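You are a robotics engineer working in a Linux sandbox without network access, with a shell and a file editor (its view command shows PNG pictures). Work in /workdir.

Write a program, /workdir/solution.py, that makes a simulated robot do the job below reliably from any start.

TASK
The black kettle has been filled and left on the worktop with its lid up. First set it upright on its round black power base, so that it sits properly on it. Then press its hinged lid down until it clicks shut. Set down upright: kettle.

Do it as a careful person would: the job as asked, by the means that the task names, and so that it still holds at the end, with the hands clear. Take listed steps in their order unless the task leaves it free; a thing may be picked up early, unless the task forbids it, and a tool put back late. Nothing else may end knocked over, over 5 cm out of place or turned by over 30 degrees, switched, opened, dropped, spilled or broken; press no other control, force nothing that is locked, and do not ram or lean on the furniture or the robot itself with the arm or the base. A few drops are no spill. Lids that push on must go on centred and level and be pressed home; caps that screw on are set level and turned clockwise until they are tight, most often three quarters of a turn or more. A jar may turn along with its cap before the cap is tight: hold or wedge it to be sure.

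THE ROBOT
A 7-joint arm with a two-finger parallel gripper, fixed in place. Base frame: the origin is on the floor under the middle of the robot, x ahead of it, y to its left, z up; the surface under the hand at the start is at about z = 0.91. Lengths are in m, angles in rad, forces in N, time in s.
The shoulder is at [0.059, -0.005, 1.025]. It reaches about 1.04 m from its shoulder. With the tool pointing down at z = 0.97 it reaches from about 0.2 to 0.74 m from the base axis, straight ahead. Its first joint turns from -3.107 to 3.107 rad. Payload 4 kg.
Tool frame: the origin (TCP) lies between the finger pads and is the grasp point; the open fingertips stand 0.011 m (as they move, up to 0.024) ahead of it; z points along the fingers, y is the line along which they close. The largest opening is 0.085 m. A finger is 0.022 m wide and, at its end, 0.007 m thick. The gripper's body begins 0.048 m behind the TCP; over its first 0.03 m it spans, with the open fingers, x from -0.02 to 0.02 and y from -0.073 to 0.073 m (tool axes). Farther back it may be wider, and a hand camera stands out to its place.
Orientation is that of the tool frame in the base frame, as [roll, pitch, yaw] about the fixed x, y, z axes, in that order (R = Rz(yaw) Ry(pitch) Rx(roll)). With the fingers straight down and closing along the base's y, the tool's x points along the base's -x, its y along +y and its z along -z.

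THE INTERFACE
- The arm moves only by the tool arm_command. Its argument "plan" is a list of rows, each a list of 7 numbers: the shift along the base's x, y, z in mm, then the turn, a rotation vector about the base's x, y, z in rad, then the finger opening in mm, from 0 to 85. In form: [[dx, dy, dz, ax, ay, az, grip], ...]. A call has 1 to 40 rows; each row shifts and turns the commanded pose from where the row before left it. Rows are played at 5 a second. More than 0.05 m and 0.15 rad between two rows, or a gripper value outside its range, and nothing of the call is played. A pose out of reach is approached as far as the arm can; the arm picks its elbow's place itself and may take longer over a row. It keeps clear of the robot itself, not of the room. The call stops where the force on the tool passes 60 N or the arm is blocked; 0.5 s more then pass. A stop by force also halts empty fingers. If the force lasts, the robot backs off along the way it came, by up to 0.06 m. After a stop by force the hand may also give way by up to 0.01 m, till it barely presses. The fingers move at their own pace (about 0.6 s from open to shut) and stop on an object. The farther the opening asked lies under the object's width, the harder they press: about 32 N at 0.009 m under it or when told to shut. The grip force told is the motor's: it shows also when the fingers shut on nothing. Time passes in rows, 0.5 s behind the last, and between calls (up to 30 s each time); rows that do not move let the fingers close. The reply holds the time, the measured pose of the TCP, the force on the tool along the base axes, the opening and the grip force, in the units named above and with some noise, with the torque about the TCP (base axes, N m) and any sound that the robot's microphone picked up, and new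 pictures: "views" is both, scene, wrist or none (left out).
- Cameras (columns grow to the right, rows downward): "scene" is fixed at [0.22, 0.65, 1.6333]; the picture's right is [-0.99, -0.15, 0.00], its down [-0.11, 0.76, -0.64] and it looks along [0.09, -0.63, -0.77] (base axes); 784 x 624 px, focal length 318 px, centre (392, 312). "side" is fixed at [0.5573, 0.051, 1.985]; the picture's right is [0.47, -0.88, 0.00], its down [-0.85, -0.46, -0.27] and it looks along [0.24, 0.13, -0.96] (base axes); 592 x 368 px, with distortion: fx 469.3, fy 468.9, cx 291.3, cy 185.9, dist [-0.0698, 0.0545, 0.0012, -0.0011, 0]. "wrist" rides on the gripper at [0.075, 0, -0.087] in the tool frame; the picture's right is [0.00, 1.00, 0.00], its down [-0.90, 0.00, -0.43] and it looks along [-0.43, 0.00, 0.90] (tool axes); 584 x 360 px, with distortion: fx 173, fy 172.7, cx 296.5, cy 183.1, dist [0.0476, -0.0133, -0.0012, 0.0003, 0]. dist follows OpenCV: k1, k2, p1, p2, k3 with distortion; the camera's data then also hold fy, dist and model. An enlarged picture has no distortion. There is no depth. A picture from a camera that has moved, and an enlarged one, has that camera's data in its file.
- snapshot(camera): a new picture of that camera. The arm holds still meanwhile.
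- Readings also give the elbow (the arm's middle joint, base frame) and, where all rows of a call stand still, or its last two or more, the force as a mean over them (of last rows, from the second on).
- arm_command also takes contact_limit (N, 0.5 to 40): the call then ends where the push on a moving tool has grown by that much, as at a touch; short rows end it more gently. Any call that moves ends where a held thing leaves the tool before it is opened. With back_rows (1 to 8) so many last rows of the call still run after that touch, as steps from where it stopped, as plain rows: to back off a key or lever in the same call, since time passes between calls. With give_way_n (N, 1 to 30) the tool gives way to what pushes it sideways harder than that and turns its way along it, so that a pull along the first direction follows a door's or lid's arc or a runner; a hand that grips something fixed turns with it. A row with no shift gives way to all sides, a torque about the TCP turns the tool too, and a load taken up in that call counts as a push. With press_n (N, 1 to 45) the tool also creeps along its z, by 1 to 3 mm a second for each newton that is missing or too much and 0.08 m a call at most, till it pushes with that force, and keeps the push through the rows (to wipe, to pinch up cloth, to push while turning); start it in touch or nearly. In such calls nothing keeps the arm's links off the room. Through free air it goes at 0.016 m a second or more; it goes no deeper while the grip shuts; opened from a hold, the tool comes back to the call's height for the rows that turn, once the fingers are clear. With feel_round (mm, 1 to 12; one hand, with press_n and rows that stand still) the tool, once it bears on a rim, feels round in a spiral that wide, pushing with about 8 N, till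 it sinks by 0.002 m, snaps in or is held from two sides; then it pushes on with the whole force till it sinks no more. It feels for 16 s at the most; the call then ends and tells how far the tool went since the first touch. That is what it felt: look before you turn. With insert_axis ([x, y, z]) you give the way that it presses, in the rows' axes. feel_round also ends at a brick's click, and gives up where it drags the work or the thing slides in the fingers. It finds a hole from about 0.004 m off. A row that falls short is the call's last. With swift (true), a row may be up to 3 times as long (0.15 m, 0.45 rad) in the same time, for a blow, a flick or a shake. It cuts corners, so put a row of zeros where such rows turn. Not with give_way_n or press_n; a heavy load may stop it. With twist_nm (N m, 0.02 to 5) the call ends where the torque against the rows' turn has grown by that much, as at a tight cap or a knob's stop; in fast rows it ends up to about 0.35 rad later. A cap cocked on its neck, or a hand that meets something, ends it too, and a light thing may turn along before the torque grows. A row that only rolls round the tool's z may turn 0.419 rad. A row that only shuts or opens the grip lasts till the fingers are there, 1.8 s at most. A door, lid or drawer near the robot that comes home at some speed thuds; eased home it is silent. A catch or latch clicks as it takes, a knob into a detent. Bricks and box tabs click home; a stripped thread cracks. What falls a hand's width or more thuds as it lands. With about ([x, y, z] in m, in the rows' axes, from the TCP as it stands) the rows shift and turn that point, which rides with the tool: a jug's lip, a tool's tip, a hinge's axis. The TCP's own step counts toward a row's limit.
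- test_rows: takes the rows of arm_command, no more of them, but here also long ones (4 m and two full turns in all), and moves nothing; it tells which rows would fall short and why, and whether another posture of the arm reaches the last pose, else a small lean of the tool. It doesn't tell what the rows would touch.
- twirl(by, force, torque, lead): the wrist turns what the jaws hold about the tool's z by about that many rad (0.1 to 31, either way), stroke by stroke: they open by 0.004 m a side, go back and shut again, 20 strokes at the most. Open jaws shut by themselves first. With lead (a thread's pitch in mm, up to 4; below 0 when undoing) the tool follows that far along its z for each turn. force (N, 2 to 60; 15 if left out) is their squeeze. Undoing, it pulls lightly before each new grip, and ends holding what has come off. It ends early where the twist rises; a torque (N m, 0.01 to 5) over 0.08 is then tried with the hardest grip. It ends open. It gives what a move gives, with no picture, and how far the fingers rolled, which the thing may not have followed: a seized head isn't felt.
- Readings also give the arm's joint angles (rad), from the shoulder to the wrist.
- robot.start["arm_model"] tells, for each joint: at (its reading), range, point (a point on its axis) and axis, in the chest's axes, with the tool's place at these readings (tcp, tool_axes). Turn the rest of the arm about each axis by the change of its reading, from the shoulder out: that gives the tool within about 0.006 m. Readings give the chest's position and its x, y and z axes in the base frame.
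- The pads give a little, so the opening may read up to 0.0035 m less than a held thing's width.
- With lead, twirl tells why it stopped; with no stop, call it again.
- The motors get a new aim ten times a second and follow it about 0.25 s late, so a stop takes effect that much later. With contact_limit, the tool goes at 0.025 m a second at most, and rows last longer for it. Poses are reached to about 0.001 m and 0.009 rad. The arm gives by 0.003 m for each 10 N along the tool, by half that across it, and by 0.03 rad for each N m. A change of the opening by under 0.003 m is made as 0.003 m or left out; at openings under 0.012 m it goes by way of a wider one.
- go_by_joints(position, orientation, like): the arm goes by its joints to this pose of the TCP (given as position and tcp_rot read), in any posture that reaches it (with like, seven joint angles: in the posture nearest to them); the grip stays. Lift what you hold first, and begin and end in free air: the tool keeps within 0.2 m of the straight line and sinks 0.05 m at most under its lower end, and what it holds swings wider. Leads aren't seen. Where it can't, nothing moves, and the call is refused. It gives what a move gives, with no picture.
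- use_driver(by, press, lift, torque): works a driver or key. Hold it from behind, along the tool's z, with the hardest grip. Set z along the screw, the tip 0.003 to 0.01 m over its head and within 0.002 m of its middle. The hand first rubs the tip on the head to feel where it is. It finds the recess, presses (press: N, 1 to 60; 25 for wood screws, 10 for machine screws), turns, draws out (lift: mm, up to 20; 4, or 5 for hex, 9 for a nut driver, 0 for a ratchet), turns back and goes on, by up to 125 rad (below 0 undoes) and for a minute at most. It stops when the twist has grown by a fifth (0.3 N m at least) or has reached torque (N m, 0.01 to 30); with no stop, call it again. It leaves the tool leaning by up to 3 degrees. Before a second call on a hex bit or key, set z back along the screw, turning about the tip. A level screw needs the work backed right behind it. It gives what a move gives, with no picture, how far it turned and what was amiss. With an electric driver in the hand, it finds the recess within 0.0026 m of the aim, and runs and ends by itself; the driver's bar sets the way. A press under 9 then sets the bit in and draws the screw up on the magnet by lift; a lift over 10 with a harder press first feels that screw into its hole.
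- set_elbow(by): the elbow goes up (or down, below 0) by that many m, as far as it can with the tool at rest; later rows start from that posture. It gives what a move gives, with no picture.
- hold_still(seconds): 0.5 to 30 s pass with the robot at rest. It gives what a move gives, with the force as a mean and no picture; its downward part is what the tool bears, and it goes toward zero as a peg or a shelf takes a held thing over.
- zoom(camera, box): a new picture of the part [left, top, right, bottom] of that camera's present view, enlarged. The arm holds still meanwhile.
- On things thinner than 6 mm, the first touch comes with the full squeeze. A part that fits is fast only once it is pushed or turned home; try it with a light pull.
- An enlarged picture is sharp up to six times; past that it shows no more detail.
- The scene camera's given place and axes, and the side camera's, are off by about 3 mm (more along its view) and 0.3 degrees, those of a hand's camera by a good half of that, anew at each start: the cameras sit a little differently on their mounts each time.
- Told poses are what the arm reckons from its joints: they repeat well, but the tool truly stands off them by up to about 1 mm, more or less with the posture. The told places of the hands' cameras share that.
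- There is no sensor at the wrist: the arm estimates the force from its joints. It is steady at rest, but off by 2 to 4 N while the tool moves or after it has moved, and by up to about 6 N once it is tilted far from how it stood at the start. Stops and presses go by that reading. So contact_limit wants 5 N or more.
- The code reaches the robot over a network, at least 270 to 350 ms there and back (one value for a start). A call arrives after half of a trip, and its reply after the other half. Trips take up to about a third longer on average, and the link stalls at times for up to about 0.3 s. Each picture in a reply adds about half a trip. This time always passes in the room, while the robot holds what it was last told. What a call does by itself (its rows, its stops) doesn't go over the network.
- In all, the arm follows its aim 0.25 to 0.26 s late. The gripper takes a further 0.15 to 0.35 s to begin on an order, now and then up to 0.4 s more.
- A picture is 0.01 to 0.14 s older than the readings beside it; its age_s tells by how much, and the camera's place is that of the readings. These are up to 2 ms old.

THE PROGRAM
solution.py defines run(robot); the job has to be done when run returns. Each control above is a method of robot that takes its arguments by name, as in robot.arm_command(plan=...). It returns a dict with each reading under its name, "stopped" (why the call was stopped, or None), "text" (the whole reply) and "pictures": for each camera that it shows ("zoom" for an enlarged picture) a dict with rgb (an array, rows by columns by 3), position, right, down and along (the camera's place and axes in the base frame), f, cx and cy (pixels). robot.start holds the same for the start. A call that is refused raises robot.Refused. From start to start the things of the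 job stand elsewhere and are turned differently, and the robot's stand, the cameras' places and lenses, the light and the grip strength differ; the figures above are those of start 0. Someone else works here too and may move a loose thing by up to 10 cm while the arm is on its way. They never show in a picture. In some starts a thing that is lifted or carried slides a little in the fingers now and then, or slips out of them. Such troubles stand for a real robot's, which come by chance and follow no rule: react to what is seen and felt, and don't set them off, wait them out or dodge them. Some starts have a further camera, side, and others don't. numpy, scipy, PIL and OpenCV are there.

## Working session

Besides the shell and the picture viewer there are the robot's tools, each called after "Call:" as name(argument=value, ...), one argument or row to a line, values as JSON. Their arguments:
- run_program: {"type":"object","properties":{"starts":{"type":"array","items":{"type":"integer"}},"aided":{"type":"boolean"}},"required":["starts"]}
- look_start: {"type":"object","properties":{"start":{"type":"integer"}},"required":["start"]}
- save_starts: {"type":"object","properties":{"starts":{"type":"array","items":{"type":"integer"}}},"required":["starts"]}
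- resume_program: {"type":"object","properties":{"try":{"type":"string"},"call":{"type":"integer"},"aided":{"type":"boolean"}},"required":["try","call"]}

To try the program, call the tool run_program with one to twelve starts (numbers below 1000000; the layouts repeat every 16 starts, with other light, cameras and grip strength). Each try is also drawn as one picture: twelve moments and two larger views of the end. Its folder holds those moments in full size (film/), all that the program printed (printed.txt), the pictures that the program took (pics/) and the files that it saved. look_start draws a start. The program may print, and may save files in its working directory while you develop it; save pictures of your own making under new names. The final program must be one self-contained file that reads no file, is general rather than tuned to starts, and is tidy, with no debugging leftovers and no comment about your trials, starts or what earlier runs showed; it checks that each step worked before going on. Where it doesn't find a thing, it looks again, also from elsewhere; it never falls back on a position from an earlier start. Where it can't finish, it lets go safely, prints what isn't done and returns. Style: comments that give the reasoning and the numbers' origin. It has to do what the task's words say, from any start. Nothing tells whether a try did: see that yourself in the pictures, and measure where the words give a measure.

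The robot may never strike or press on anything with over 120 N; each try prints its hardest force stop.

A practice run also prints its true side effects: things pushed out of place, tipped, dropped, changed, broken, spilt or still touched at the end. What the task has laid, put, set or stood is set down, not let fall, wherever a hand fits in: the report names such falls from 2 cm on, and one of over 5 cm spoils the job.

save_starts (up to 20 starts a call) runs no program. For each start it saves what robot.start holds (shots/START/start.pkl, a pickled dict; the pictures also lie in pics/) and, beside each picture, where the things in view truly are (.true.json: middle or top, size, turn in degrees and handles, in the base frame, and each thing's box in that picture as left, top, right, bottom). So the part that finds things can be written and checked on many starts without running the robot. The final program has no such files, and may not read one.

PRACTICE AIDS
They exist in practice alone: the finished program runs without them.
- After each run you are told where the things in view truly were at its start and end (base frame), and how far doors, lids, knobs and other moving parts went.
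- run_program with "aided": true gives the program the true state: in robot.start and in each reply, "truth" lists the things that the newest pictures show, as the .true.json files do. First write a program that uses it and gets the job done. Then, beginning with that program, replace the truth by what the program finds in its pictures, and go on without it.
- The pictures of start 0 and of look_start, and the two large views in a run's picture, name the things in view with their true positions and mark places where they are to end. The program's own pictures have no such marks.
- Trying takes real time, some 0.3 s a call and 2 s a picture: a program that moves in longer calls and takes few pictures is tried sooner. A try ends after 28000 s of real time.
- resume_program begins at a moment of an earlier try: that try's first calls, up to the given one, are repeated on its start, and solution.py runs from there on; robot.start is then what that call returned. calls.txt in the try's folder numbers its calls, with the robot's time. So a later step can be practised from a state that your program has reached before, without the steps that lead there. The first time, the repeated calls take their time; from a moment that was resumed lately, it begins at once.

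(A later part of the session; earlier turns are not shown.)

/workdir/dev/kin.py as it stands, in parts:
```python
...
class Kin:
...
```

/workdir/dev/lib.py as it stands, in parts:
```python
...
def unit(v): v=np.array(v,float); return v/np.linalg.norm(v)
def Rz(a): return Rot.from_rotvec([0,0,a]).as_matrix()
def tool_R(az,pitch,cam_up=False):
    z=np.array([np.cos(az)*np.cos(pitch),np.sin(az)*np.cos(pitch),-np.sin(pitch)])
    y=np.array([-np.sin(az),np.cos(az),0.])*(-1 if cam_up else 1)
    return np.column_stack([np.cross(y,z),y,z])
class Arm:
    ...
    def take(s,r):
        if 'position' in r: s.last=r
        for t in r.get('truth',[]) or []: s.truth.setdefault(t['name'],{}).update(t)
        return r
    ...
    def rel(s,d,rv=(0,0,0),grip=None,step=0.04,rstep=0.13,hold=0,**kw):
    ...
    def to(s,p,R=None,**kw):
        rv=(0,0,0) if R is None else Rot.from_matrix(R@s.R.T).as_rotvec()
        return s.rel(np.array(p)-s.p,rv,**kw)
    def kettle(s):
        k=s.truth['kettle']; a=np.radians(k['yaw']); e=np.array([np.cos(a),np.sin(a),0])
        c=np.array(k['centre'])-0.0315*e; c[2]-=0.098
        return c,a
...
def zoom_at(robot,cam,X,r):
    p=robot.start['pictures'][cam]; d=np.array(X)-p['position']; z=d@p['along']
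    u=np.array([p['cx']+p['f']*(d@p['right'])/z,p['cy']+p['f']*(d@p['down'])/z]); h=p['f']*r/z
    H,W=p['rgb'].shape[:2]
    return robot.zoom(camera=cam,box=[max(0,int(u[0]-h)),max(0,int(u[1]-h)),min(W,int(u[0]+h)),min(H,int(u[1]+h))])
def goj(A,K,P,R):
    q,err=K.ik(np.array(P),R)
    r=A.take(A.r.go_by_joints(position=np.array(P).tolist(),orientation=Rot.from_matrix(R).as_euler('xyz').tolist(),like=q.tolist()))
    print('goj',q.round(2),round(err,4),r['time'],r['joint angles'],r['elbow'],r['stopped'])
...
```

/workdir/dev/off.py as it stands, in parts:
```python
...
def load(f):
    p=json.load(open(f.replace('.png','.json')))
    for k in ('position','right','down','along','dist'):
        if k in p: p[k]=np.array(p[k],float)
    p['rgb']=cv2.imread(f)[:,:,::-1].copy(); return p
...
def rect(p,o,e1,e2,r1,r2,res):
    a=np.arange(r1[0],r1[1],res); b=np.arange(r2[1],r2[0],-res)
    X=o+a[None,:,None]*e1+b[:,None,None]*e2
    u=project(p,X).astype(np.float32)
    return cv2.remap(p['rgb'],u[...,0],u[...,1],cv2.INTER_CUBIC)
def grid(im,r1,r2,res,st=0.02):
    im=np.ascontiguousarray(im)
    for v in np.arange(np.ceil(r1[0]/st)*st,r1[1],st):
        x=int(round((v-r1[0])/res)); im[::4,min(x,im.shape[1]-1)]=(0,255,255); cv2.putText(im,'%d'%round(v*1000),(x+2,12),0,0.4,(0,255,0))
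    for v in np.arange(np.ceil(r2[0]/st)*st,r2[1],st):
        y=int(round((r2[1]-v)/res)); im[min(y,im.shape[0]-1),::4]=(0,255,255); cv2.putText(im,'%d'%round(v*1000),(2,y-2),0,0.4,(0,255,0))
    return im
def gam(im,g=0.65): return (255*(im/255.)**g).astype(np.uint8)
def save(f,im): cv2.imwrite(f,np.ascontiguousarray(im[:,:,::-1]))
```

Call:
run_program(
  starts=[4],
  aided=true,
)

```text
start 4: the program ran to its end; ended at 135 s after 48 calls; force stops 0; side effects: none; picture: runs/011_start4/film.png
truly, at the start (base frame, m): kettle middle [0.661, 0.187, 1.008], turned 178.0 degrees; kettle base top [0.882, -0.136, 0.927], turned -22.0 degrees; kettle lid middle [0.639, 0.188, 1.166], turned to 81.9 degrees (shut 0.0, open 82.0); hob power key middle [0.367, -0.063, 0.916], slid to -0.0 (shut 0.0, open 0.002); hob minus key middle [0.339, -0.091, 0.916], slid to -0.0 (shut 0.0, open 0.002); kettle switch middle [0.641, 0.285, 0.932], turned to -0.0 degrees (shut 0.0, open 14.0); hob plus key middle [0.31, -0.12, 0.916], slid to -0.0 (shut 0.0, open 0.002); pan lid middle [0.438, -0.269, 1.021], turned -135.0 degrees; dryer dial middle [0.371, -0.043, 0.762], turned to 0.0 degrees (shut 0.0, open 300.0); saucepan middle [0.422, -0.322, 0.967], turned -107.0 degrees; dryer water tank middle [0.671, 0.095, 0.762], slid to 0.0 (shut 0.0, open 0.26); pan lid middle [0.643, -0.325, 1.031], turned -135.0 degrees
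truly, at the end (base frame, m): kettle middle [0.72, 0.261, 1.008], turned 87.0 degrees; kettle base top [0.882, -0.136, 0.927], turned -22.0 degrees; kettle lid middle [0.721, 0.283, 1.166], turned to 81.9 degrees (shut 0.0, open 82.0); kettle switch middle [0.818, 0.279, 0.932], turned to 0.0 degrees (shut 0.0, open 14.0); dryer water tank middle [0.671, 0.095, 0.762], slid to 0.0 (shut 0.0, open 0.26); toaster browning dial middle [0.927, 0.084, 0.948], turned to 100.0 degrees (shut 0.0, open 250.0); washing-up bowl middle [0.658, 0.707, 0.835], turned -135.0 degrees; toaster cancel button middle [0.972, 0.124, 0.948], slid to -0.0 (shut 0.0, open 0.002); soap dish middle [1.047, 0.41, 0.926], turned 71.0 degrees; coffee cup middle [1.047, 0.221, 1.018], turned 82.0 degrees; coffee cup middle [1.048, 0.218, 1.159], turned 89.0 degrees
truly, parts that move: kettle lid turns from 0 (shut) to 82 (open) degrees: 81.9 at the start, 81.8 to 82 on the way, 81.9 at the end; hob power key slides from 0 (shut) to 2 (open) mm: -0 at the start, -0 to -0 on the way, -0 at the end; hob minus key slides from 0 (shut) to 2 (open) mm: -0 at the start, -0 to -0 on the way, -0 at the end; kettle switch turns from 0 (shut) to 14 (open) degrees: -0 at the start, -0 to -0 on the way, 0 at the end; hob plus key slides from 0 (shut) to 2 (open) mm: -0 at the start, -0 to -0 on the way, -0 at the end; dryer dial turns from 0 (shut) to 300 (open) degrees: 0 at the start, 0 to 0 on the way, 0 at the end; dryer water tank slides from 0 (shut) to 260 (open) mm: 0 at the start, 0 to 0 on the way, 0 at the end; toaster browning dial turns from 0 (shut) to 250 (open) degrees: 100 at the start, 100 to 100 on the way, 100 at the end
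 [1.63, 0.26, -0.63] gap 0.044 16.7 | K [0.697, 0.239, 1.039] 106.0 tilt 2 [0.937, 1.141] lid 81.8
at 30 45 53.8 t 51.0 p [0.677 0.331 1.02 ] rot [2.25, -0.662, 1.338] F [-4.7, 0.5, -4.0] T [0.15, -0.42, -0.42] gap 0.0651 0.0 | K [0.703, 0.242, 1.008] 100.0 tilt 0 [0.91, 1.106] lid 81.8
STOP stopped in row 2: the held thing left the tool; the commanded pose is now the measured one
shut t 53.3 p [0.678 0.331 1.021] rot [2.269, -0.673, 1.325] F [-4.8, 1.4, 0.5] T [0.67, -0.14, -0.56] gap 0.0497 11.6 | K [0.702, 0.244, 1.009] 97.0 tilt 2 [0.908, 1.11] lid 82.0
held t 59.9 p [0.678 0.331 1.049] rot [2.274, -0.672, 1.321] F [-4.0, 1.4, -7.9] T [0.37, -0.07, -0.61] gap 0.0483 0.1 | K [0.708, 0.251, 1.008] 97.0 tilt 0 [0.91, 1.106] lid 81.8
at 15 45 53.8 t 71.8 p [0.697 0.344 1.024] rot [1.927, -0.749, 1.445] F [-3.7, 1.9, -3.0] T [0.01, -0.18, -0.77] gap 0.0656 0.2 | K [0.708, 0.252, 1.008] 97.0 tilt 0 [0.91, 1.106] lid 81.8
shut t 74.3 p [0.697 0.344 1.024] rot [1.932, -0.777, 1.443] F [-2.1, 1.9, -0.2] T [1.05, 0.24, -0.39] gap 0.0559 17.5 | K [0.707, 0.253, 1.008] 96.0 tilt 1 [0.909, 1.108] lid 81.9
held t 81.7 p [0.697 0.344 1.055] rot [1.923, -0.749, 1.442] F [-4.1, 1.8, -16.7] T [1.62, -0.13, -0.67] gap 0.0556 17.6 | K [0.708, 0.252, 1.041] 96.0 tilt 2 [0.939, 1.144] lid 81.9
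at 15 55 70.6 t 94.5 p [0.7   0.345 1.02 ] rot [1.895, -0.59, 1.473] F [-4.3, 1.5, -2.0] T [0.07, -0.16, -0.53] gap 0.0832 0.0 | K [0.709, 0.253, 1.008] 94.0 tilt 0 [0.91, 1.106] lid 81.8
shut t 97.8 p [0.7   0.346 1.018] rot [1.897, -0.618, 1.475] F [-1.9, 4.3, -0.7] T [0.95, 0.01, -0.55] gap 0.0664 15.8 | K [0.706, 0.254, 1.011] 91.0 tilt 4 [0.905, 1.116] lid 81.9
held t 105.2 p [0.7   0.346 1.049] rot [1.895, -0.593, 1.47] F [-2.3, 2.0, -15.8] T [1.72, 0.04, -0.66] gap 0.0667 15.3 | K [0.704, 0.254, 1.031] 88.0 tilt 6 [0.921, 1.142] lid 82.0
STOP stopped in row 6: the held thing left the tool; the commanded pose is now the measured one
at 40 35 42.9 t 116.6 p [0.719 0.355 1.014] rot [2.541, -0.681, 0.758] F [-3.8, 2.1, -2.7] T [-0.05, -0.35, -0.62] gap 0.0551 0.1 | K [0.712, 0.262, 1.008] 85.0 tilt 0 [0.91, 1.106] lid 81.8
shut t 119.2 p [0.719 0.356 1.014] rot [2.573, -0.688, 0.74] F [-0.3, 1.9, -1.4] T [0.84, -0.06, -0.14] gap 0.0456 17.2 | K [0.711, 0.263, 1.009] 84.0 tilt 1 [0.909, 1.109] lid 81.9
held t 126.5 p [0.719 0.356 1.045] rot [2.544, -0.669, 0.749] F [-0.2, 1.6, -16.5] T [1.58, -0.14, -0.53] gap 0.0459 18.7 | K [0.717, 0.263, 1.04] 88.0 tilt 2 [0.938, 1.142] lid 81.8
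```

```bash
cd /workdir; head -7 runs/011_start4/printed.txt | cut -c1-260;  python3 - <<'E'
import sys; sys.path.insert(0,'dev')
from off import *
fs=sorted(glob.glob('runs/011_start4/pics/*zoom.png'))
ims=[cv2.resize(gam(load(f)['rgb'])[50:550,50:550],(400,400)) for f in fs]
ws=sorted(glob.glob('runs/011_start4/pics/*wrist.png'))[1:]
w=[cv2.resize(gam(load(f)['rgb']),(400,247)) for f in ws]
save('m.png',np.vstack([np.hstack(ims),np.hstack(w[0::2]),np.hstack(w[1::2])]))
E
```

```text
goj [-0.16  0.04 -0.    1.98 -1.02  0.86  1.59] 0.0 6.0 [-0.286, 0.042, -0.134, 1.976, -1.007, 0.853, 1.585] [0.0748, -0.0101, 1.445] None
turned t 16.9 p [0.673 0.324 1.008] rot [-3.121, -0.87, -0.435] F [-5.0, 4.0, -1.5] T [0.55, -0.25, -0.29] gap 0.0235 20.9 | K [0.697, 0.237, 1.008] 107.0 tilt 0 [0.91, 1.106] lid 81.9
[1.114, 0.799, 0.604, 1.246, -2.658, -0.853, 1.705] [0.2001, 0.2699, 1.315] (array([0.706, 0.207, 0.91 ]), np.float64(1.8675022996339325)) [0.692 0.186 0.91 ]
at 30 35 42.9 t 28.3 p [0.67  0.328 1.025] rot [2.365, -0.792, 1.227] F [-3.8, 2.0, -3.0] T [0.03, -0.41, -0.58] gap 0.0548 0.0 | K [0.697, 0.238, 1.008] 106.0 tilt 0 [0.91, 1.106] lid 81.8
shut t 30.9 p [0.671 0.328 1.026] rot [2.386, -0.812, 1.213] F [-0.6, 1.1, 0.9] T [0.71, 0.42, -0.52] gap 0.044 16.8 | K [0.696, 0.24, 1.009] 106.0 tilt 1 [0.908, 1.11] lid 81.8
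held t 38.2 p [0.671 0.328 1.055] rot [2.37, -0.794, 1.222] F [-2.3, 1.6, -15.2] T [1.63, 0.26, -0.63] gap 0.044 16.7 | K [0.697, 0.239, 1.039] 106.0 tilt 2 [0.937, 1.141] lid 81.8
at 30 45 53.8 t 51.0 p [0.677 0.331 1.02 ] rot [2.25, -0.662, 1.338] F [-4.7, 0.5, -4.0] T [0.15, -0.42, -0.42] gap 0.0651 0.0 | K [0.703, 0.242, 1.008] 100.0 tilt 0 [0.91, 1.106] lid 81.8
```

View /workdir/m.png

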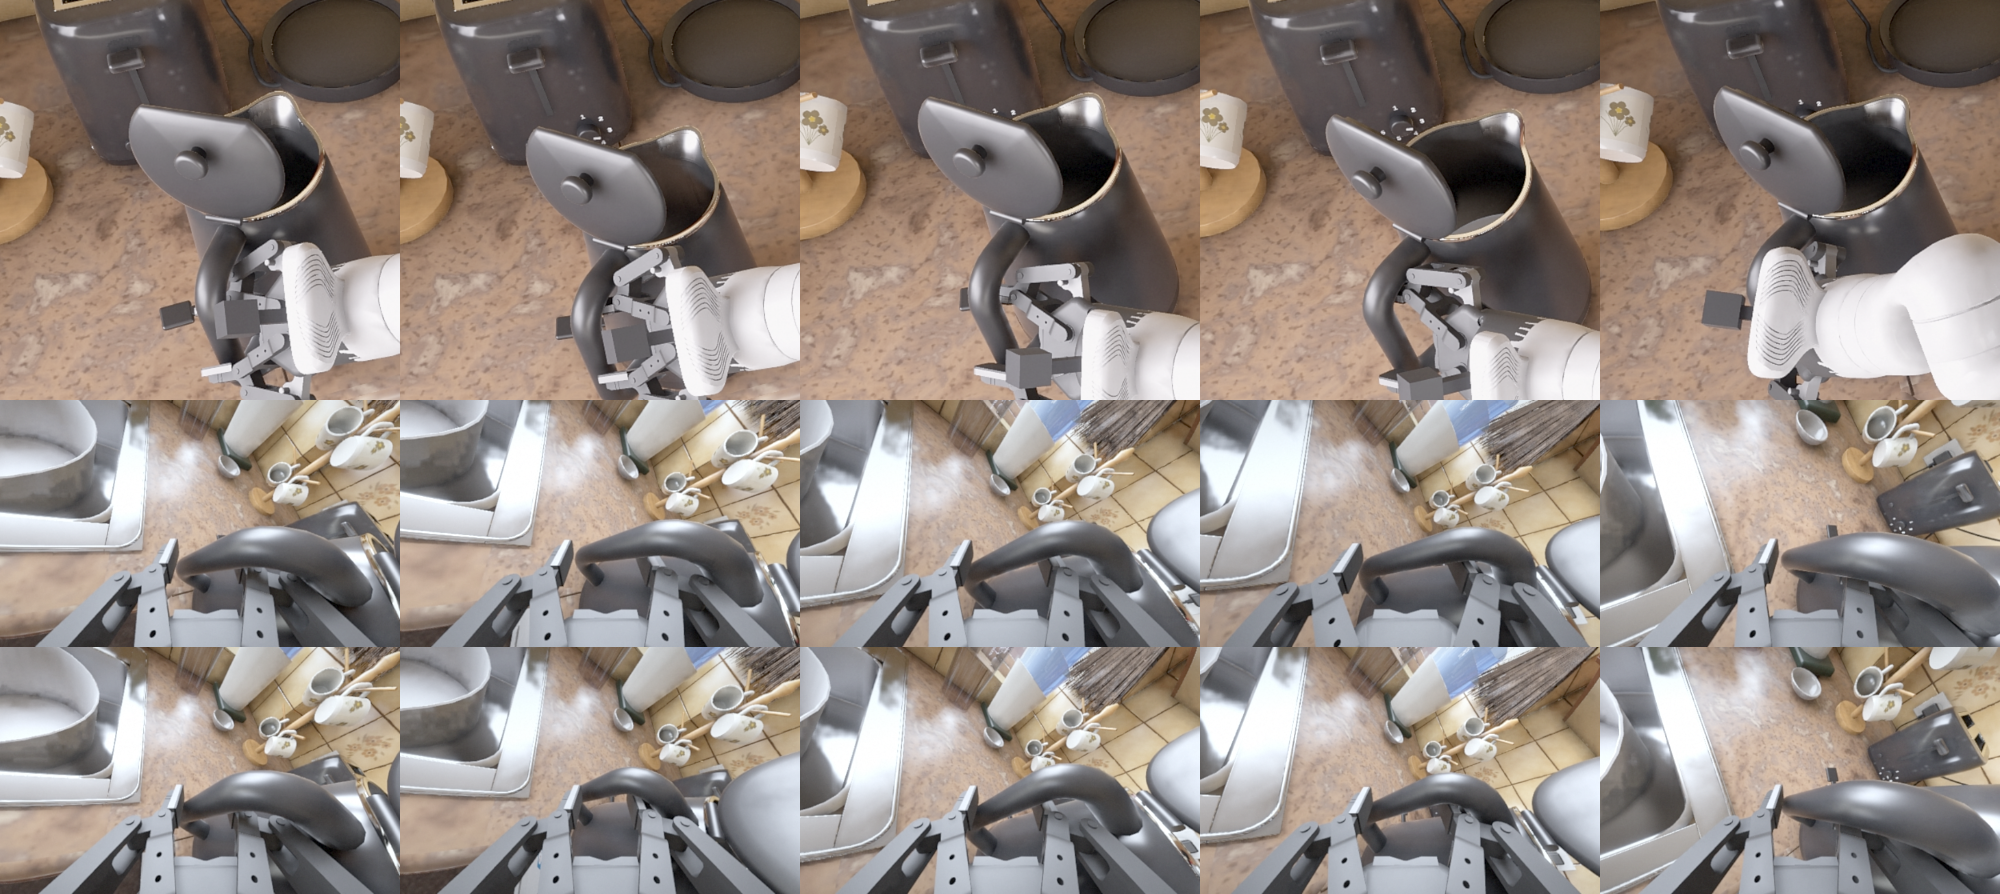

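```bash
cd /workdir; cat >> dev/off.py <<'E'
def truth(i):
    d={}
    for f in glob.glob(f'/workdir/shots/{i}/pics/*.true.json'):
        for x in json.load(open(f))['things']: d.setdefault(x['name'],{}).update(x)
    return d
def kpose(d):
    k=d['kettle']; a=np.radians(k['yaw']); c=np.array(k['centre'])-0.0315*np.array([np.cos(a),np.sin(a),0]); c[2]=0.91
    return c,a
U=np.array([1,1,0])/2**.5; V=np.array([1,-1,0])/2**.5; Z=np.array([0,0,1.])
E
python3 - <<'E'
import sys; sys.path.insert(0,'dev')
from off import *
for i in range(16):
    d=truth(i)
    if 'hob power key' not in d: continue
    o=np.array(d['hob power key']['centre']); c,a=kpose(d); b=np.array(d['kettle base']['top'])
    print(i,'robot uv %.3f %.3f'%(-o@U,-o@V),'kettle uv %.3f %.3f'%((c-o)@U,(c-o)@V),'base uv %.3f %.3f'%((b-o)@U,(b-o)@V),'dist %.2f %.2f'%(np.hypot(*c[:2]),np.hypot(*b[:2])),'rel yaw %d'%((np.degrees(a-np.arctan2(c[1],c[0]))+180)%360-180))
r1=(-0.85,0.35); r2=(-0.15,0.65); res=0.0015
ims=[]
for i,cam in [(13,'side'),(8,'side')]:
    o=np.array(truth(i)['hob power key']['centre']); o[2]=0.91
    ims.append(grid(gam(rect(load(f'shots/{i}/pics/000_{cam}.png'),o,-U,V,r1,r2,res)),r1,r2,res,0.1))
top=np.hstack(ims); ims=[]
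r2=(0.9,1.7)
for i,cam in [(3,'scene'),(8,'scene')]:
    o=np.array(truth(i)['hob power key']['centre']); o[2]=0
    ims.append(grid(gam(rect(load(f'shots/{i}/pics/000_{cam}.png'),o+0.31*V,-U,Z,r1,r2,res)),r1,r2,res,0.1))
save('m.png',np.vstack([top,np.hstack(ims)]))
E
```

```text
0 robot uv -0.215 -0.304 kettle uv 0.515 0.102 base uv 0.285 0.385 dist 0.84 0.85 rel yaw 119
1 robot uv -0.165 -0.254 kettle uv 0.457 0.022 base uv 0.240 0.460 dist 0.68 0.82 rel yaw -127
2 robot uv -0.215 -0.255 kettle uv 0.380 0.056 base uv 0.272 0.397 dist 0.67 0.81 rel yaw 101
3 robot uv -0.215 -0.255 kettle uv 0.519 0.107 base uv 0.298 0.371 dist 0.82 0.81 rel yaw 147
4 robot uv -0.215 -0.304 kettle uv 0.406 0.054 base uv 0.313 0.416 dist 0.72 0.89 rel yaw 162
6 robot uv -0.215 -0.304 kettle uv 0.474 0.052 base uv 0.313 0.441 dist 0.78 0.91 rel yaw -109
7 robot uv -0.215 -0.255 kettle uv 0.315 0.156 base uv 0.321 0.472 dist 0.67 0.90 rel yaw -176
8 robot uv -0.215 -0.354 kettle uv 0.484 0.069 base uv 0.309 0.333 dist 0.82 0.86 rel yaw 91
9 robot uv -0.165 -0.304 kettle uv 0.319 0.059 base uv 0.315 0.410 dist 0.60 0.86 rel yaw -67
10 robot uv -0.165 -0.304 kettle uv 0.463 -0.002 base uv 0.293 0.306 dist 0.70 0.76 rel yaw -90
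11 robot uv -0.215 -0.304 kettle uv 0.434 0.041 base uv 0.302 0.344 dist 0.73 0.83 rel yaw 175
12 robot uv -0.215 -0.255 kettle uv 0.382 0.020 base uv 0.299 0.319 dist 0.66 0.77 rel yaw -71
13 robot uv -0.215 -0.304 kettle uv 0.348 0.135 base uv 0.256 0.479 dist 0.71 0.91 rel yaw 149
14 robot uv -0.165 -0.304 kettle uv 0.448 0.100 base uv 0.311 0.383 dist 0.73 0.84 rel yaw 96
15 robot uv -0.215 -0.255 kettle uv 0.360 0.128 base uv 0.275 0.407 dist 0.69 0.82 rel yaw 19
```

View /workdir/m.png

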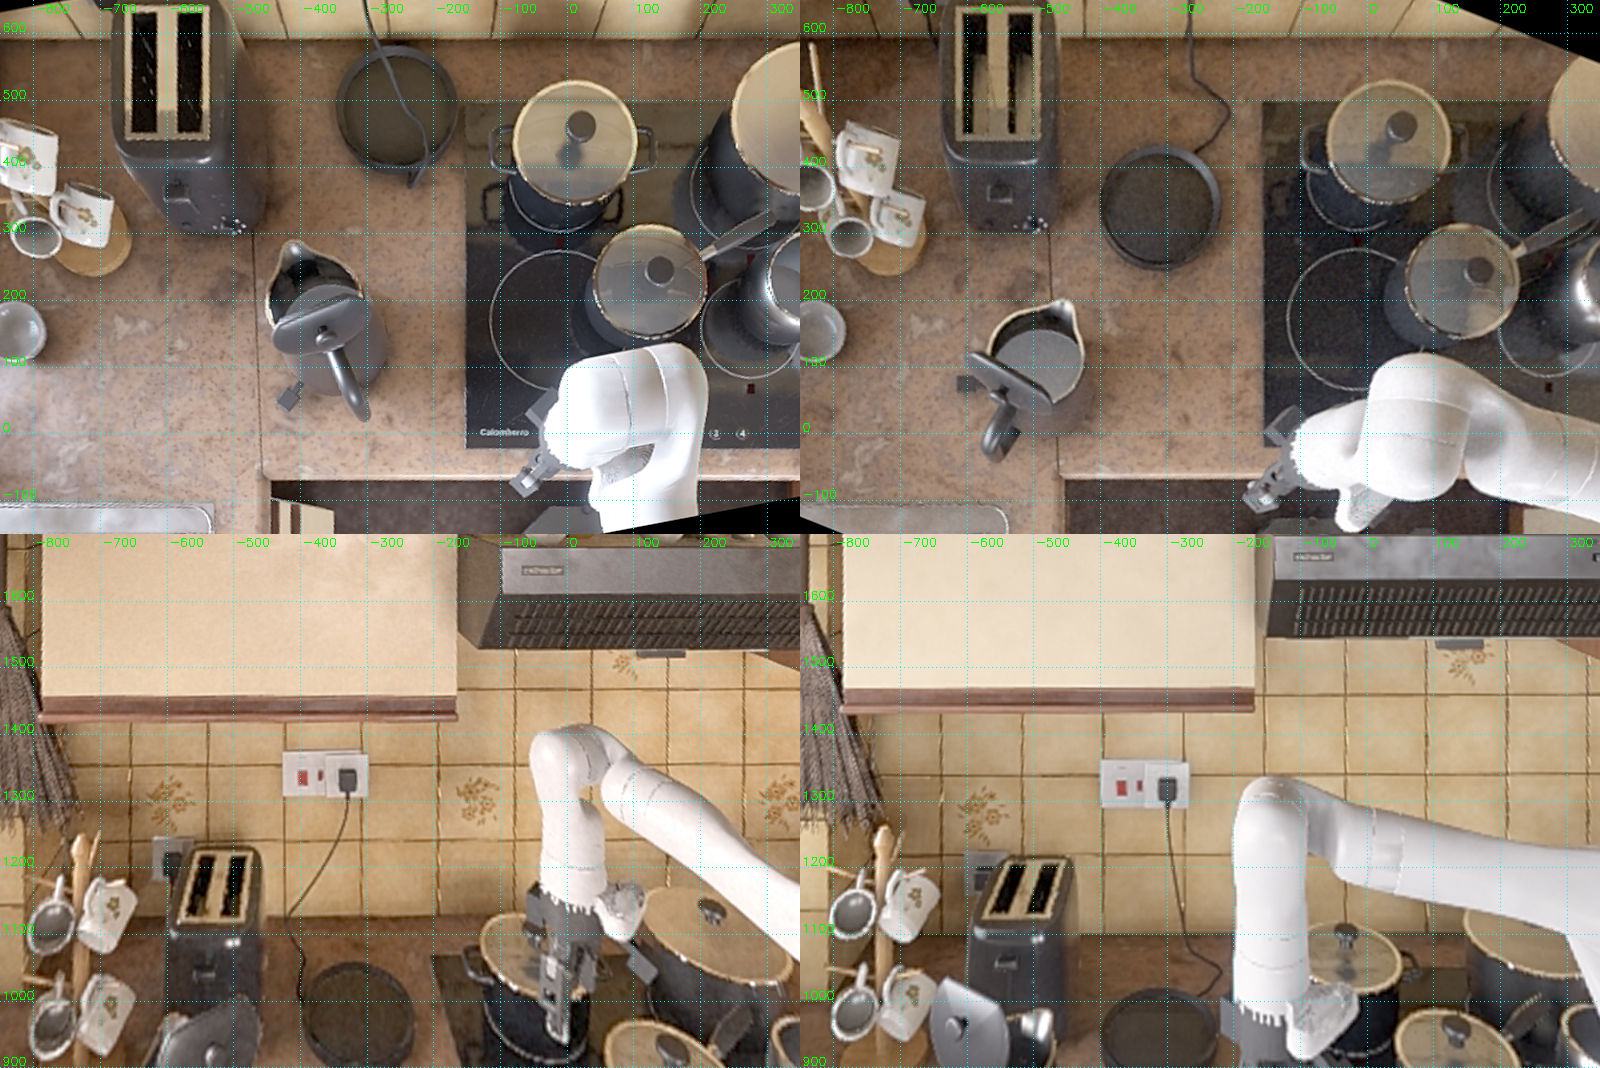

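```bash
cd /workdir; cat > dev/e5.py <<'E'
D=np.radians
def kfull(A):
    k=A.truth['kettle']; l=A.truth['kettle lid']
    c=np.array(k['centre']); h=np.array(k['handles'][0]); p=np.array(l['pivot']); ax=np.array(l['axis'])
    a=D(k['yaw']); R,_=Rot.align_vectors([h-c,p-c,ax*0.1],[[0.094,0,0.015],[0.030,0,0.101],[0,0.1,0]]); R=R.as_matrix()
    return c-R@[0.0315,0,0.098],R
def rep(A,tag):
    c,R=kfull(A); b=np.array(A.truth['kettle base']['top']); l=A.last
    up=R[:,2]; e=unit(R[:,0]*[1,1,0])
    print(tag,'t',l['time'],'foot-base mm',((c-b)*1000).round(1),'lean(out,side) %.1f %.1f'%(np.degrees(up@e),np.degrees(up@np.cross([0,0,1],e))),'yaw',A.truth['kettle']['yaw'],'F',l['force'],'gap',l['finger_gap'],l['grip_force'],'lid',A.truth['kettle lid']['now'],'b',b,l.get('sound'))
def grasp_R(a,pitch=30,roll=35):
    e=np.array([np.cos(a),np.sin(a),0]); R0=tool_R(a-np.pi/2,D(pitch),True); R=R0@Rz(D(roll))
    return R if R[:,0]@e>0 else R0@Rz(-D(roll))
def shots(A,robot,X,r=0.2):
    for cam in('scene','side'): A.take(zoom_at(robot,cam,X,r))
def run(robot):
    A=Arm(robot); K=Kin(robot.start['arm_model'])
    c,a=A.kettle(); b=np.array(A.truth['kettle base']['top']); e=np.array([np.cos(a),np.sin(a),0])
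    # pictures of the base and kettle from the hand
    R=tool_R(D(-10),D(25),True); goj(A,K,b+[-0.28,0.05,0.17],R)
    A.rel([0,0,0],views='wrist'); robot.zoom(camera='wrist',box=[196,70,396,210])
    A.to(b+[-0.13,0.02,0.06],tool_R(D(-10),D(20),True),views='wrist'); robot.zoom(camera='wrist',box=[176,70,416,220])
    A.to(b+[-0.28,0.05,0.17],R)
    R=grasp_R(a); t=unit(R[:,2]*[1,1,0]); g=c+0.1255*e+[0,0,0.10]+0.003*R[:,2]
    A.to(g-0.2*t+[0,0,0.1],tool_R(a-np.pi/2,D(10),True),views='wrist'); robot.zoom(camera='wrist',box=[250,0,570,230])
    A.to(g-0.07*t,R,grip=53,views='wrist')
    A.to(g,R,step=0.01,hold=3,views='both'); rep(A,'at')
    A.rel([0,0,0],grip=39,hold=5,views='scene'); rep(A,'shut')
    A.rel([0,0,0.015],step=0.004,hold=3,views='both'); rep(A,'lift')
    a2=D(102); w=b+0.22*np.array([-0.707,0.707,0])
    def carry(goal,yaw,step=0.02,**kw):
        c,Rk=kfull(A); a=np.arctan2(Rk[1,0],Rk[0,0]); T=Rz(yaw-a)
        return A.to(goal+T@(A.p-c),T@A.R,step=step,hold=2,views='scene',**kw)
    carry(np.r_[w[:2],0.925],a2); rep(A,'way')
    carry(np.r_[w[:2],0.945],a2)
    for off in [(0,0),(0.003,0),(0,0.005),(-0.007,0),(0,-0.010),(0,0)]:
        carry(b+[*off,0.018],a2); carry(b+[*off,0.018],a2); rep(A,'over %s'%(off,))
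        if off==(0,0): shots(A,robot,b+[0,0,0.12]); A.rel([0,0,0],views='wrist')
        r=A.rel([0,0,-0.024],step=0.002,contact_limit=10,views='scene'); rep(A,'down')
        A.rel([0,0,0],grip=53,hold=5,views='scene'); rep(A,'open'); shots(A,robot,b+[0,0,0.04],0.13)
        A.rel([0,0,0],grip=39,hold=5); A.rel([0,0,0.02],step=0.004,hold=2,views='scene')
    carry(b+[0,0,0.018],a2); A.rel([0,0,-0.024],step=0.002,contact_limit=10); A.rel([0,0,0],grip=53,hold=5)
    A.rel(-0.1*unit(A.R[:,2]*[1,1,0]),step=0.01,views='both'); rep(A,'free')
    c,a=A.kettle(); e=np.array([np.cos(a),np.sin(a),0]); t=np.array([np.sin(a),-np.cos(a),0]); Z=np.array([0,0,1.])
    R=tool_R(a-np.pi/2,D(25),True)
    A.to(c+0.12*e-0.12*t+0.28*Z,R,grip=0,views='both'); shots(A,robot,c+0.15*Z)
    tip=lambda X: X-0.024*A.R[:,2]
    piv=c+0.0615*e+0.199*Z
    def lidpt(ang,s,h): return piv+s*(-np.cos(ang)*e+np.sin(ang)*Z)+h*(np.sin(ang)*e+np.cos(ang)*Z)
    A.to(tip(lidpt(D(82),0.075,0.045)-0.02*t),R,step=0.02)
    for an in (75,65,55,45,35):
        r=A.to(tip(lidpt(D(an),0.075,0.035)-0.02*t),R,step=0.005,views='scene'); rep(A,'push %d'%an)
    print(r['text'])
    R=tool_R(D(0),D(40),True); knob=np.array(A.truth['kettle lid']['handles'][0]); print('knob',knob-c)
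    low=0.024*R[:,2]-0.011*R[:,0]
    A.to(knob+0.03*Z-low,R,views='both'); shots(A,robot,c+0.15*Z)
    for lim in (6,12,20,30):
        r=A.rel([0,0,-0.035],step=0.003,contact_limit=lim,views='scene'); rep(A,'press'); print(A.p+low-c,[l for l in r['text'].split('\n') if 'sound' in l or 'click' in l])
    A.rel([0,0,0.04],views='both'); rep(A,'end');shots(A,robot,c+0.15*Z)
    A.rel([-0.2,0,0.0],views='both');shots(A,robot,c+0.15*Z)
E
cat dev/lib.py dev/kin.py dev/e5.py > solution.py
```

```text
(no output)
```

Call:
run_program(
  starts=[14],
  aided=true,
)

```text
start 14: the program ran to its end; ended at 184 s after 94 calls; force stops 0; side effects: none; picture: runs/012_start14/film.png
truly, at the start (base frame, m): kettle middle [0.71, 0.178, 1.008], turned 108.0 degrees; kettle base top [0.823, -0.149, 0.927], turned 58.0 degrees; kettle lid middle [0.703, 0.199, 1.166], turned to 81.9 degrees (shut 0.0, open 82.0); hob power key middle [0.332, -0.098, 0.916], slid to -0.0 (shut 0.0, open 0.002); hob minus key middle [0.303, -0.127, 0.916], slid to -0.0 (shut 0.0, open 0.002); hob plus key middle [0.275, -0.155, 0.916], slid to -0.0 (shut 0.0, open 0.002); dryer water tank middle [0.636, 0.06, 0.762], slid to 0.0 (shut 0.0, open 0.26); pan lid middle [0.403, -0.304, 1.021], turned -135.0 degrees; kettle switch middle [0.794, 0.231, 0.932], turned to -0.0 degrees (shut 0.0, open 14.0); dryer dial middle [0.336, -0.079, 0.762], turned to 0.0 degrees (shut 0.0, open 300.0); hob one zone key middle [0.233, -0.197, 0.916], slid to -0.0 (shut 0.0, open 0.002); kettle cord middle [0.827, -0.192, 1.03]; saucepan middle [0.387, -0.357, 0.967], turned -107.0 degrees; toaster browning dial middle [0.892, 0.048, 0.948], turned to 100.0 degrees (shut 0.0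, open 250.0); kettle base middle [0.823, -0.149, 0.921], turned 58.0 degrees; pan lid middle [0.608, -0.361, 1.031], turned -135.0 degrees
truly, at the end (base frame, m): kettle middle [0.833, -0.114, 1.024], turned 104.0 degrees; kettle base top [0.835, -0.144, 0.927], turned 81.0 degrees; kettle lid middle [0.839, -0.141, 1.125], turned to -0.0 degrees (shut 0.0, open 82.0); pan lid middle [0.608, -0.361, 1.031], turned -135.0 degrees; kettle cord middle [0.842, -0.221, 1.012]; stew pan middle [0.608, -0.361, 0.964], turned -135.0 degrees; kettle plug middle [0.945, -0.289, 1.2], turned -135.0 degrees; pan lid middle [0.403, -0.304, 1.021], turned -135.0 degrees; kettle base middle [0.835, -0.144, 0.921], turned 81.0 degrees; kettle socket switch middle [0.988, -0.258, 1.2], turned to 16.0 degrees (shut 0.0, open 16.0); cooker isolator switch middle [1.012, -0.234, 1.195], turned to 16.0 degrees (shut 0.0, open 16.0); saucepan middle [0.387, -0.357, 0.967], turned -107.0 degrees; kettle switch middle [0.92, -0.067, 0.948], turned to 0.0 degrees (shut 0.0, open 14.0); toaster lever middle [0.98, 0.003, 1.037], slid to -0.0 (shut 0.0, open 0.076); toaster browning dial middle [0.892, 0.048, 0.948], turned to 100.0 degrees (shut 0.0, open 250.0); hob power key middle [0.332, -0.098, 0.916], slid to -0.0 (shut 0.0, open 0.002)
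truly, parts that move: kettle lid turns from 0 (shut) to 82 (open) degrees: 81.9 at the start, -0 to 82 on the way, -0 at the end; hob power key slides from 0 (shut) to 2 (open) mm: -0 at the start, -0 to -0 on the way, -0 at the end; hob minus key slides from 0 (shut) to 2 (open) mm: -0 at the start, -0 to -0 on the way, -0 at the end; hob plus key slides from 0 (shut) to 2 (open) mm: -0 at the start, -0 to -0 on the way, -0 at the end; dryer water tank slides from 0 (shut) to 260 (open) mm: 0 at the start, 0 to 0 on the way, 0 at the end; kettle switch turns from 0 (shut) to 14 (open) degrees: -0 at the start, -0 to 0.3 on the way, 0 at the end; dryer dial turns from 0 (shut) to 300 (open) degrees: 0 at the start, 0 to 0 on the way, 0 at the end; hob one zone key slides from 0 (shut) to 2 (open) mm: -0 at the start, -0 to -0 on the way, -0 at the end
-0.5 -1. ] lean(out,side) 0.0 0.1 yaw 104.0 F [1.5, -0.5, -1.7] gap 0.0 22.6 lid 76.9 b [ 0.835 -0.144  0.927] None
push 55 t 159.7 foot-base mm [ 6.1 -0.5 -1. ] lean(out,side) 0.0 0.1 yaw 104.0 F [0.8, -0.4, -1.1] gap 0.0 22.0 lid 2.9 b [ 0.835 -0.144  0.927] None
push 45 t 161.4 foot-base mm [ 6.1 -0.5 -1. ] lean(out,side) 0.0 0.1 yaw 104.0 F [1.8, 0.8, -1.1] gap 0.0 21.8 lid 2.9 b [ 0.835 -0.144  0.927] None
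push 35 t 163.1 foot-base mm [ 6.1 -0.5 -1. ] lean(out,side) 0.0 0.1 yaw 104.0 F [0.9, -0.2, -0.8] gap 0.0 22.2 lid 2.9 b [ 0.835 -0.144  0.927] None
time: 163.1
position: [0.7952, -0.1353, 1.2068]
tcp_rot: [3.135, -1.133, 0.249]
force: [0.9, -0.2, -0.8]
ft_torque: [0.26, -0.13, -0.41]
finger_gap: 0.0
grip_force: 22.2
joint angles: [-3.046, -0.674, -2.053, 1.246, 1.45, -1.176, -1.735]
elbow: [0.3239, 0.0398, 1.3499]
joints allow a turn about the tool's z of: [1.222, -4.887]
chest position: [0.0001, -0.0001, 1.0247]
chest axes: [[1.0, 0.0, 0.0], [0.0, 1.0, 0.0], [0.0, 0.0, 1.0]]
knob [ 0.002 -0.011  0.226]
STOP stopped in row 12: the force on the tool changed by as much as was asked; the commanded pose now lies on the row's line, as far along as the tool got
press t 169.5 foot-base mm [ 6.1 -0.5 -1. ] lean(out,side) 0.0 0.1 yaw 104.0 F [0.2, 0.5, 0.9] gap 0.0 22.5 lid 2.6 b [ 0.835 -0.144  0.927] None
[ 0.002 -0.011  0.23 ] []
STOP stopped in row 6: the force on the tool changed by as much as was asked; the commanded pose now lies on the row's line, as far along as the tool got
press t 171.8 foot-base mm [ 6.1 -0.5 -1. ] lean(out,side) 0.0 0.1 yaw 104.0 F [2.0, 0.1, 2.5] gap 0.0 19.0 lid -0.0 b [ 0.835 -0.144  0.927] None
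[ 0.002 -0.012  0.227] ['heard: click']
STOP stopped in row 9: the force on the tool changed by as much as was asked; the commanded pose now lies on the row's line, as far along as the tool got
press t 174.7 foot-base mm [ 6.1 -0.5 -1. ] lean(out,side) 0.0 0.1 yaw 104.0 F [1.7, -0.6, 1.5] gap 0.0 19.0 lid -0.0 b [ 0.835 -0.144  0.927] None
[ 0.002 -0.012  0.227] []
STOP stopped in row 12: the force on the tool changed by as much as was asked; the commanded pose now lies on the row's line, as far along as the tool got
press t 178.1 foot-base mm [ 6.1 -0.5 -1. ] lean(out,side) 0.0 0.1 yaw 104.0 F [-0.6, 0.3, 3.0] gap 0.0 19.3 lid -0.0 b [ 0.835 -0.144  0.927] None
[ 0.001 -0.012  0.226] []
end t 179.6 foot-base mm [ 6.1 -0.5 -1. ] lean(out,side) 0.0 0.1 yaw 104.0 F [0.5, -0.8, -1.3] gap 0.0 21.7 lid -0.0 b [ 0.835 -0.144  0.927] None
```

```bash
cd /workdir; d=$(ls -d runs/*_start14 | tail -1); head -32 $d/printed.txt | cut -c1-190
```

```text
goj [-0.24 -0.03  0.    2.37  0.2  -0.33 -0.16] 0.0 9.4 [-0.353, -0.03, -0.105, 2.368, 0.201, -0.34, -0.161] [0.046, -0.0001, 1.4448] None
at t 25.0 foot-base mm [-103.4  296.8  -17. ] lean(out,side) 0.1 -0.1 yaw 108.0 F [1.9, -0.3, -1.8] gap 0.0531 0.0 lid 81.9 b [ 0.823 -0.149  0.927] None
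shut t 28.5 foot-base mm [-104.2  296.   -14.9] lean(out,side) 1.9 0.3 yaw 107.0 F [1.0, 2.2, -0.5] gap 0.0435 15.7 lid 82.0 b [ 0.823 -0.149  0.927] None
lift t 30.9 foot-base mm [-102.6  297.4   -0.1] lean(out,side) 1.6 -0.5 yaw 109.0 F [1.3, 0.7, -14.9] gap 0.0444 18.7 lid 81.9 b [ 0.823 -0.149  0.927] None
way t 34.0 foot-base mm [-156.5  154.2   -2.1] lean(out,side) 1.6 -0.8 yaw 101.0 F [0.1, -0.2, -15.1] gap 0.0444 19.4 lid 81.9 b [ 0.823 -0.149  0.927] None
over (0, 0) t 42.5 foot-base mm [-8.8 16.7 20.8] lean(out,side) 3.0 -1.1 yaw 101.0 F [0.7, -1.3, -14.0] gap 0.0444 24.9 lid 81.9 b [ 0.83  -0.166  0.927] None
STOP stopped in row 11: the force on the tool changed by as much as was asked; the commanded pose now lies on the row's line, as far along as the tool got
down t 47.8 foot-base mm [-6.7 13.8 12. ] lean(out,side) 4.8 -1.2 yaw 102.0 F [1.0, 0.4, -7.8] gap 0.0435 15.0 lid 81.9 b [ 0.83  -0.166  0.927] None
open t 50.8 foot-base mm [-11.5   6.7   6.9] lean(out,side) 4.2 -4.6 yaw 103.0 F [2.3, -2.3, -2.1] gap 0.0531 0.6 lid 81.9 b [ 0.834 -0.164  0.927] None
STOP stopped in row 3: the held thing left the tool; the commanded pose is now the measured one
over (0.003, 0) t 60.2 foot-base mm [-6.8  8.7 19.7] lean(out,side) 2.5 -3.8 yaw 102.0 F [0.3, -0.1, -13.9] gap 0.0432 18.3 lid 81.9 b [ 0.834 -0.159  0.927] None
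down t 63.6 foot-base mm [-3.8  5.   6.2] lean(out,side) 4.9 -3.3 yaw 103.0 F [0.2, 1.0, -4.1] gap 0.042 15.4 lid 81.9 b [ 0.834 -0.159  0.927] None
open t 68.3 foot-base mm [-2.5  7.1  4.4] lean(out,side) 3.7 -2.9 yaw 103.0 F [1.4, -0.5, -1.1] gap 0.0536 0.0 lid 81.8 b [ 0.834 -0.159  0.927] None
STOP stopped in row 6: the held thing left the tool; the commanded pose is now the measured one
STOP stopped in row 3: the held thing left the tool; the commanded pose is now the measured one
STOP stopped in row 3: the held thing left the tool; the commanded pose is now the measured one
over (0, 0.005) t 77.8 foot-base mm [-5.8 10.4  9.1] lean(out,side) 4.7 -3.4 yaw 104.0 F [1.9, 0.0, -13.4] gap 0.038 11.3 lid 82.0 b [ 0.834 -0.149  0.927] None
down t 81.2 foot-base mm [-5.7  5.6  6.9] lean(out,side) 5.9 -2.8 yaw 104.0 F [1.2, -2.3, -0.4] gap 0.0403 1.4 lid 82.0 b [ 0.834 -0.149  0.927] None
open t 83.8 foot-base mm [-6.4  6.7  4.2] lean(out,side) 3.5 -2.4 yaw 104.0 F [1.2, -1.4, -1.9] gap 0.0536 0.5 lid 82.0 b [ 0.834 -0.149  0.927] None
over (-0.007, 0) t 93.9 foot-base mm [-8.   2.  11.5] lean(out,side) -3.6 -9.3 yaw 109.0 F [0.8, 0.2, -12.0] gap 0.042 16.3 lid 81.8 b [ 0.833 -0.144  0.927] None
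STOP stopped in row 12: the held thing left the tool; the commanded pose is now the measured one
down t 97.5 foot-base mm [ 5.3 -1.6 -1.1] lean(out,side) -0.2 0.0 yaw 102.0 F [1.4, -1.0, -0.1] gap 0.0397 0.0 lid 82.0 b [ 0.834 -0.144  0.927] None
open t 100.1 foot-base mm [ 5.3 -1.6 -1.1] lean(out,side) -0.2 0.0 yaw 102.0 F [1.5, -0.9, 0.1] gap 0.0536 0.1 lid 82.0 b [ 0.834 -0.144  0.927] None
over (0, -0.01) t 109.5 foot-base mm [ 6.  -0.5 -1. ] lean(out,side) 0.0 0.2 yaw 104.0 F [0.9, -0.6, -0.2] gap 0.0397 0.0 lid 81.9 b [ 0.835 -0.144  0.927] None
down t 112.9 foot-base mm [ 6.  -0.5 -1. ] lean(out,side) 0.0 0.2 yaw 104.0 F [0.6, -1.2, 0.1] gap 0.0397 0.1 lid 81.9 b [ 0.835 -0.144  0.927] None
open t 115.5 foot-base mm [ 6.1 -0.5 -1. ] lean(out,side) 0.0 0.1 yaw 104.0 F [-0.9, 1.5, 0.2] gap 0.0536 0.0 lid 81.9 b [ 0.835 -0.144  0.927] None
over (0, 0) t 124.9 foot-base mm [ 6.1 -0.5 -1. ] lean(out,side) 0.0 0.1 yaw 104.0 F [0.1, -1.3, -0.7] gap 0.0397 0.1 lid 81.9 b [ 0.835 -0.144  0.927] None
down t 130.4 foot-base mm [ 6.1 -0.5 -1. ] lean(out,side) 0.0 0.1 yaw 104.0 F [0.7, -1.0, -0.5] gap 0.0397 0.0 lid 81.9 b [ 0.835 -0.144  0.927] None
open t 133.0 foot-base mm [ 6.1 -0.5 -1. ] lean(out,side) 0.0 0.1 yaw 104.0 F [0.7, -0.9, -0.4] gap 0.0536 0.1 lid 81.9 b [ 0.835 -0.144  0.927] None
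free t 149.3 foot-base mm [ 6.1 -0.5 -1. ] lean(out,side) 0.0 0.1 yaw 104.0 F [2.2, -0.7, -1.1] gap 0.0536 0.1 lid 81.9 b [ 0.835 -0.144  0.927] None
push 75 t 156.4 foot-base mm [ 6.1 -0.5 -1. ] lean(out,side) 0.0 0.1 yaw 104.0 F [1.6, 0.4, -1.6] gap 0.0 22.2 lid 81.9 b [ 0.835 -0.144  0.927] None
push 65 t 158.0 foot-base mm [ 6.1 -0.5 -1. ] lean(out,side) 0.0 0.1 yaw 104.0 F [1.5, -0.5, -1.7] gap 0.0 22.6 lid 76.9 b [ 0.835 -0.144  0.927] None
```

```bash
cd /workdir; python3 - <<'E'
import sys; sys.path.insert(0,'dev')
from off import *
fs=sorted(glob.glob('runs/012_start14/pics/*zoom.png')); print([f[-12:-9] for f in fs])
def fit(f,w=640,h=400):
    im=gam(load(f)['rgb']); s=min(w/im.shape[1],h/im.shape[0]); im=cv2.resize(im,None,fx=s,fy=s,interpolation=cv2.INTER_AREA); o=np.zeros((h,w,3),np.uint8); o[:im.shape[0],:im.shape[1]]=im[:h,:w]; return o
idx=[0,1,2,3,4,5,-6,-4,-2]
ims=[fit(fs[i]) for i in idx]
save('m.png',np.vstack([np.hstack(ims[i:i+3]) for i in (0,3,6)]))
E
```

```text
['004', '006', '010', '020', '021', '025', '026', '033', '034', '041', '042', '049', '050', '057', '058', '063', '064', '068', '069', '077', '078', '086', '087', '093', '094', '096', '097']
```

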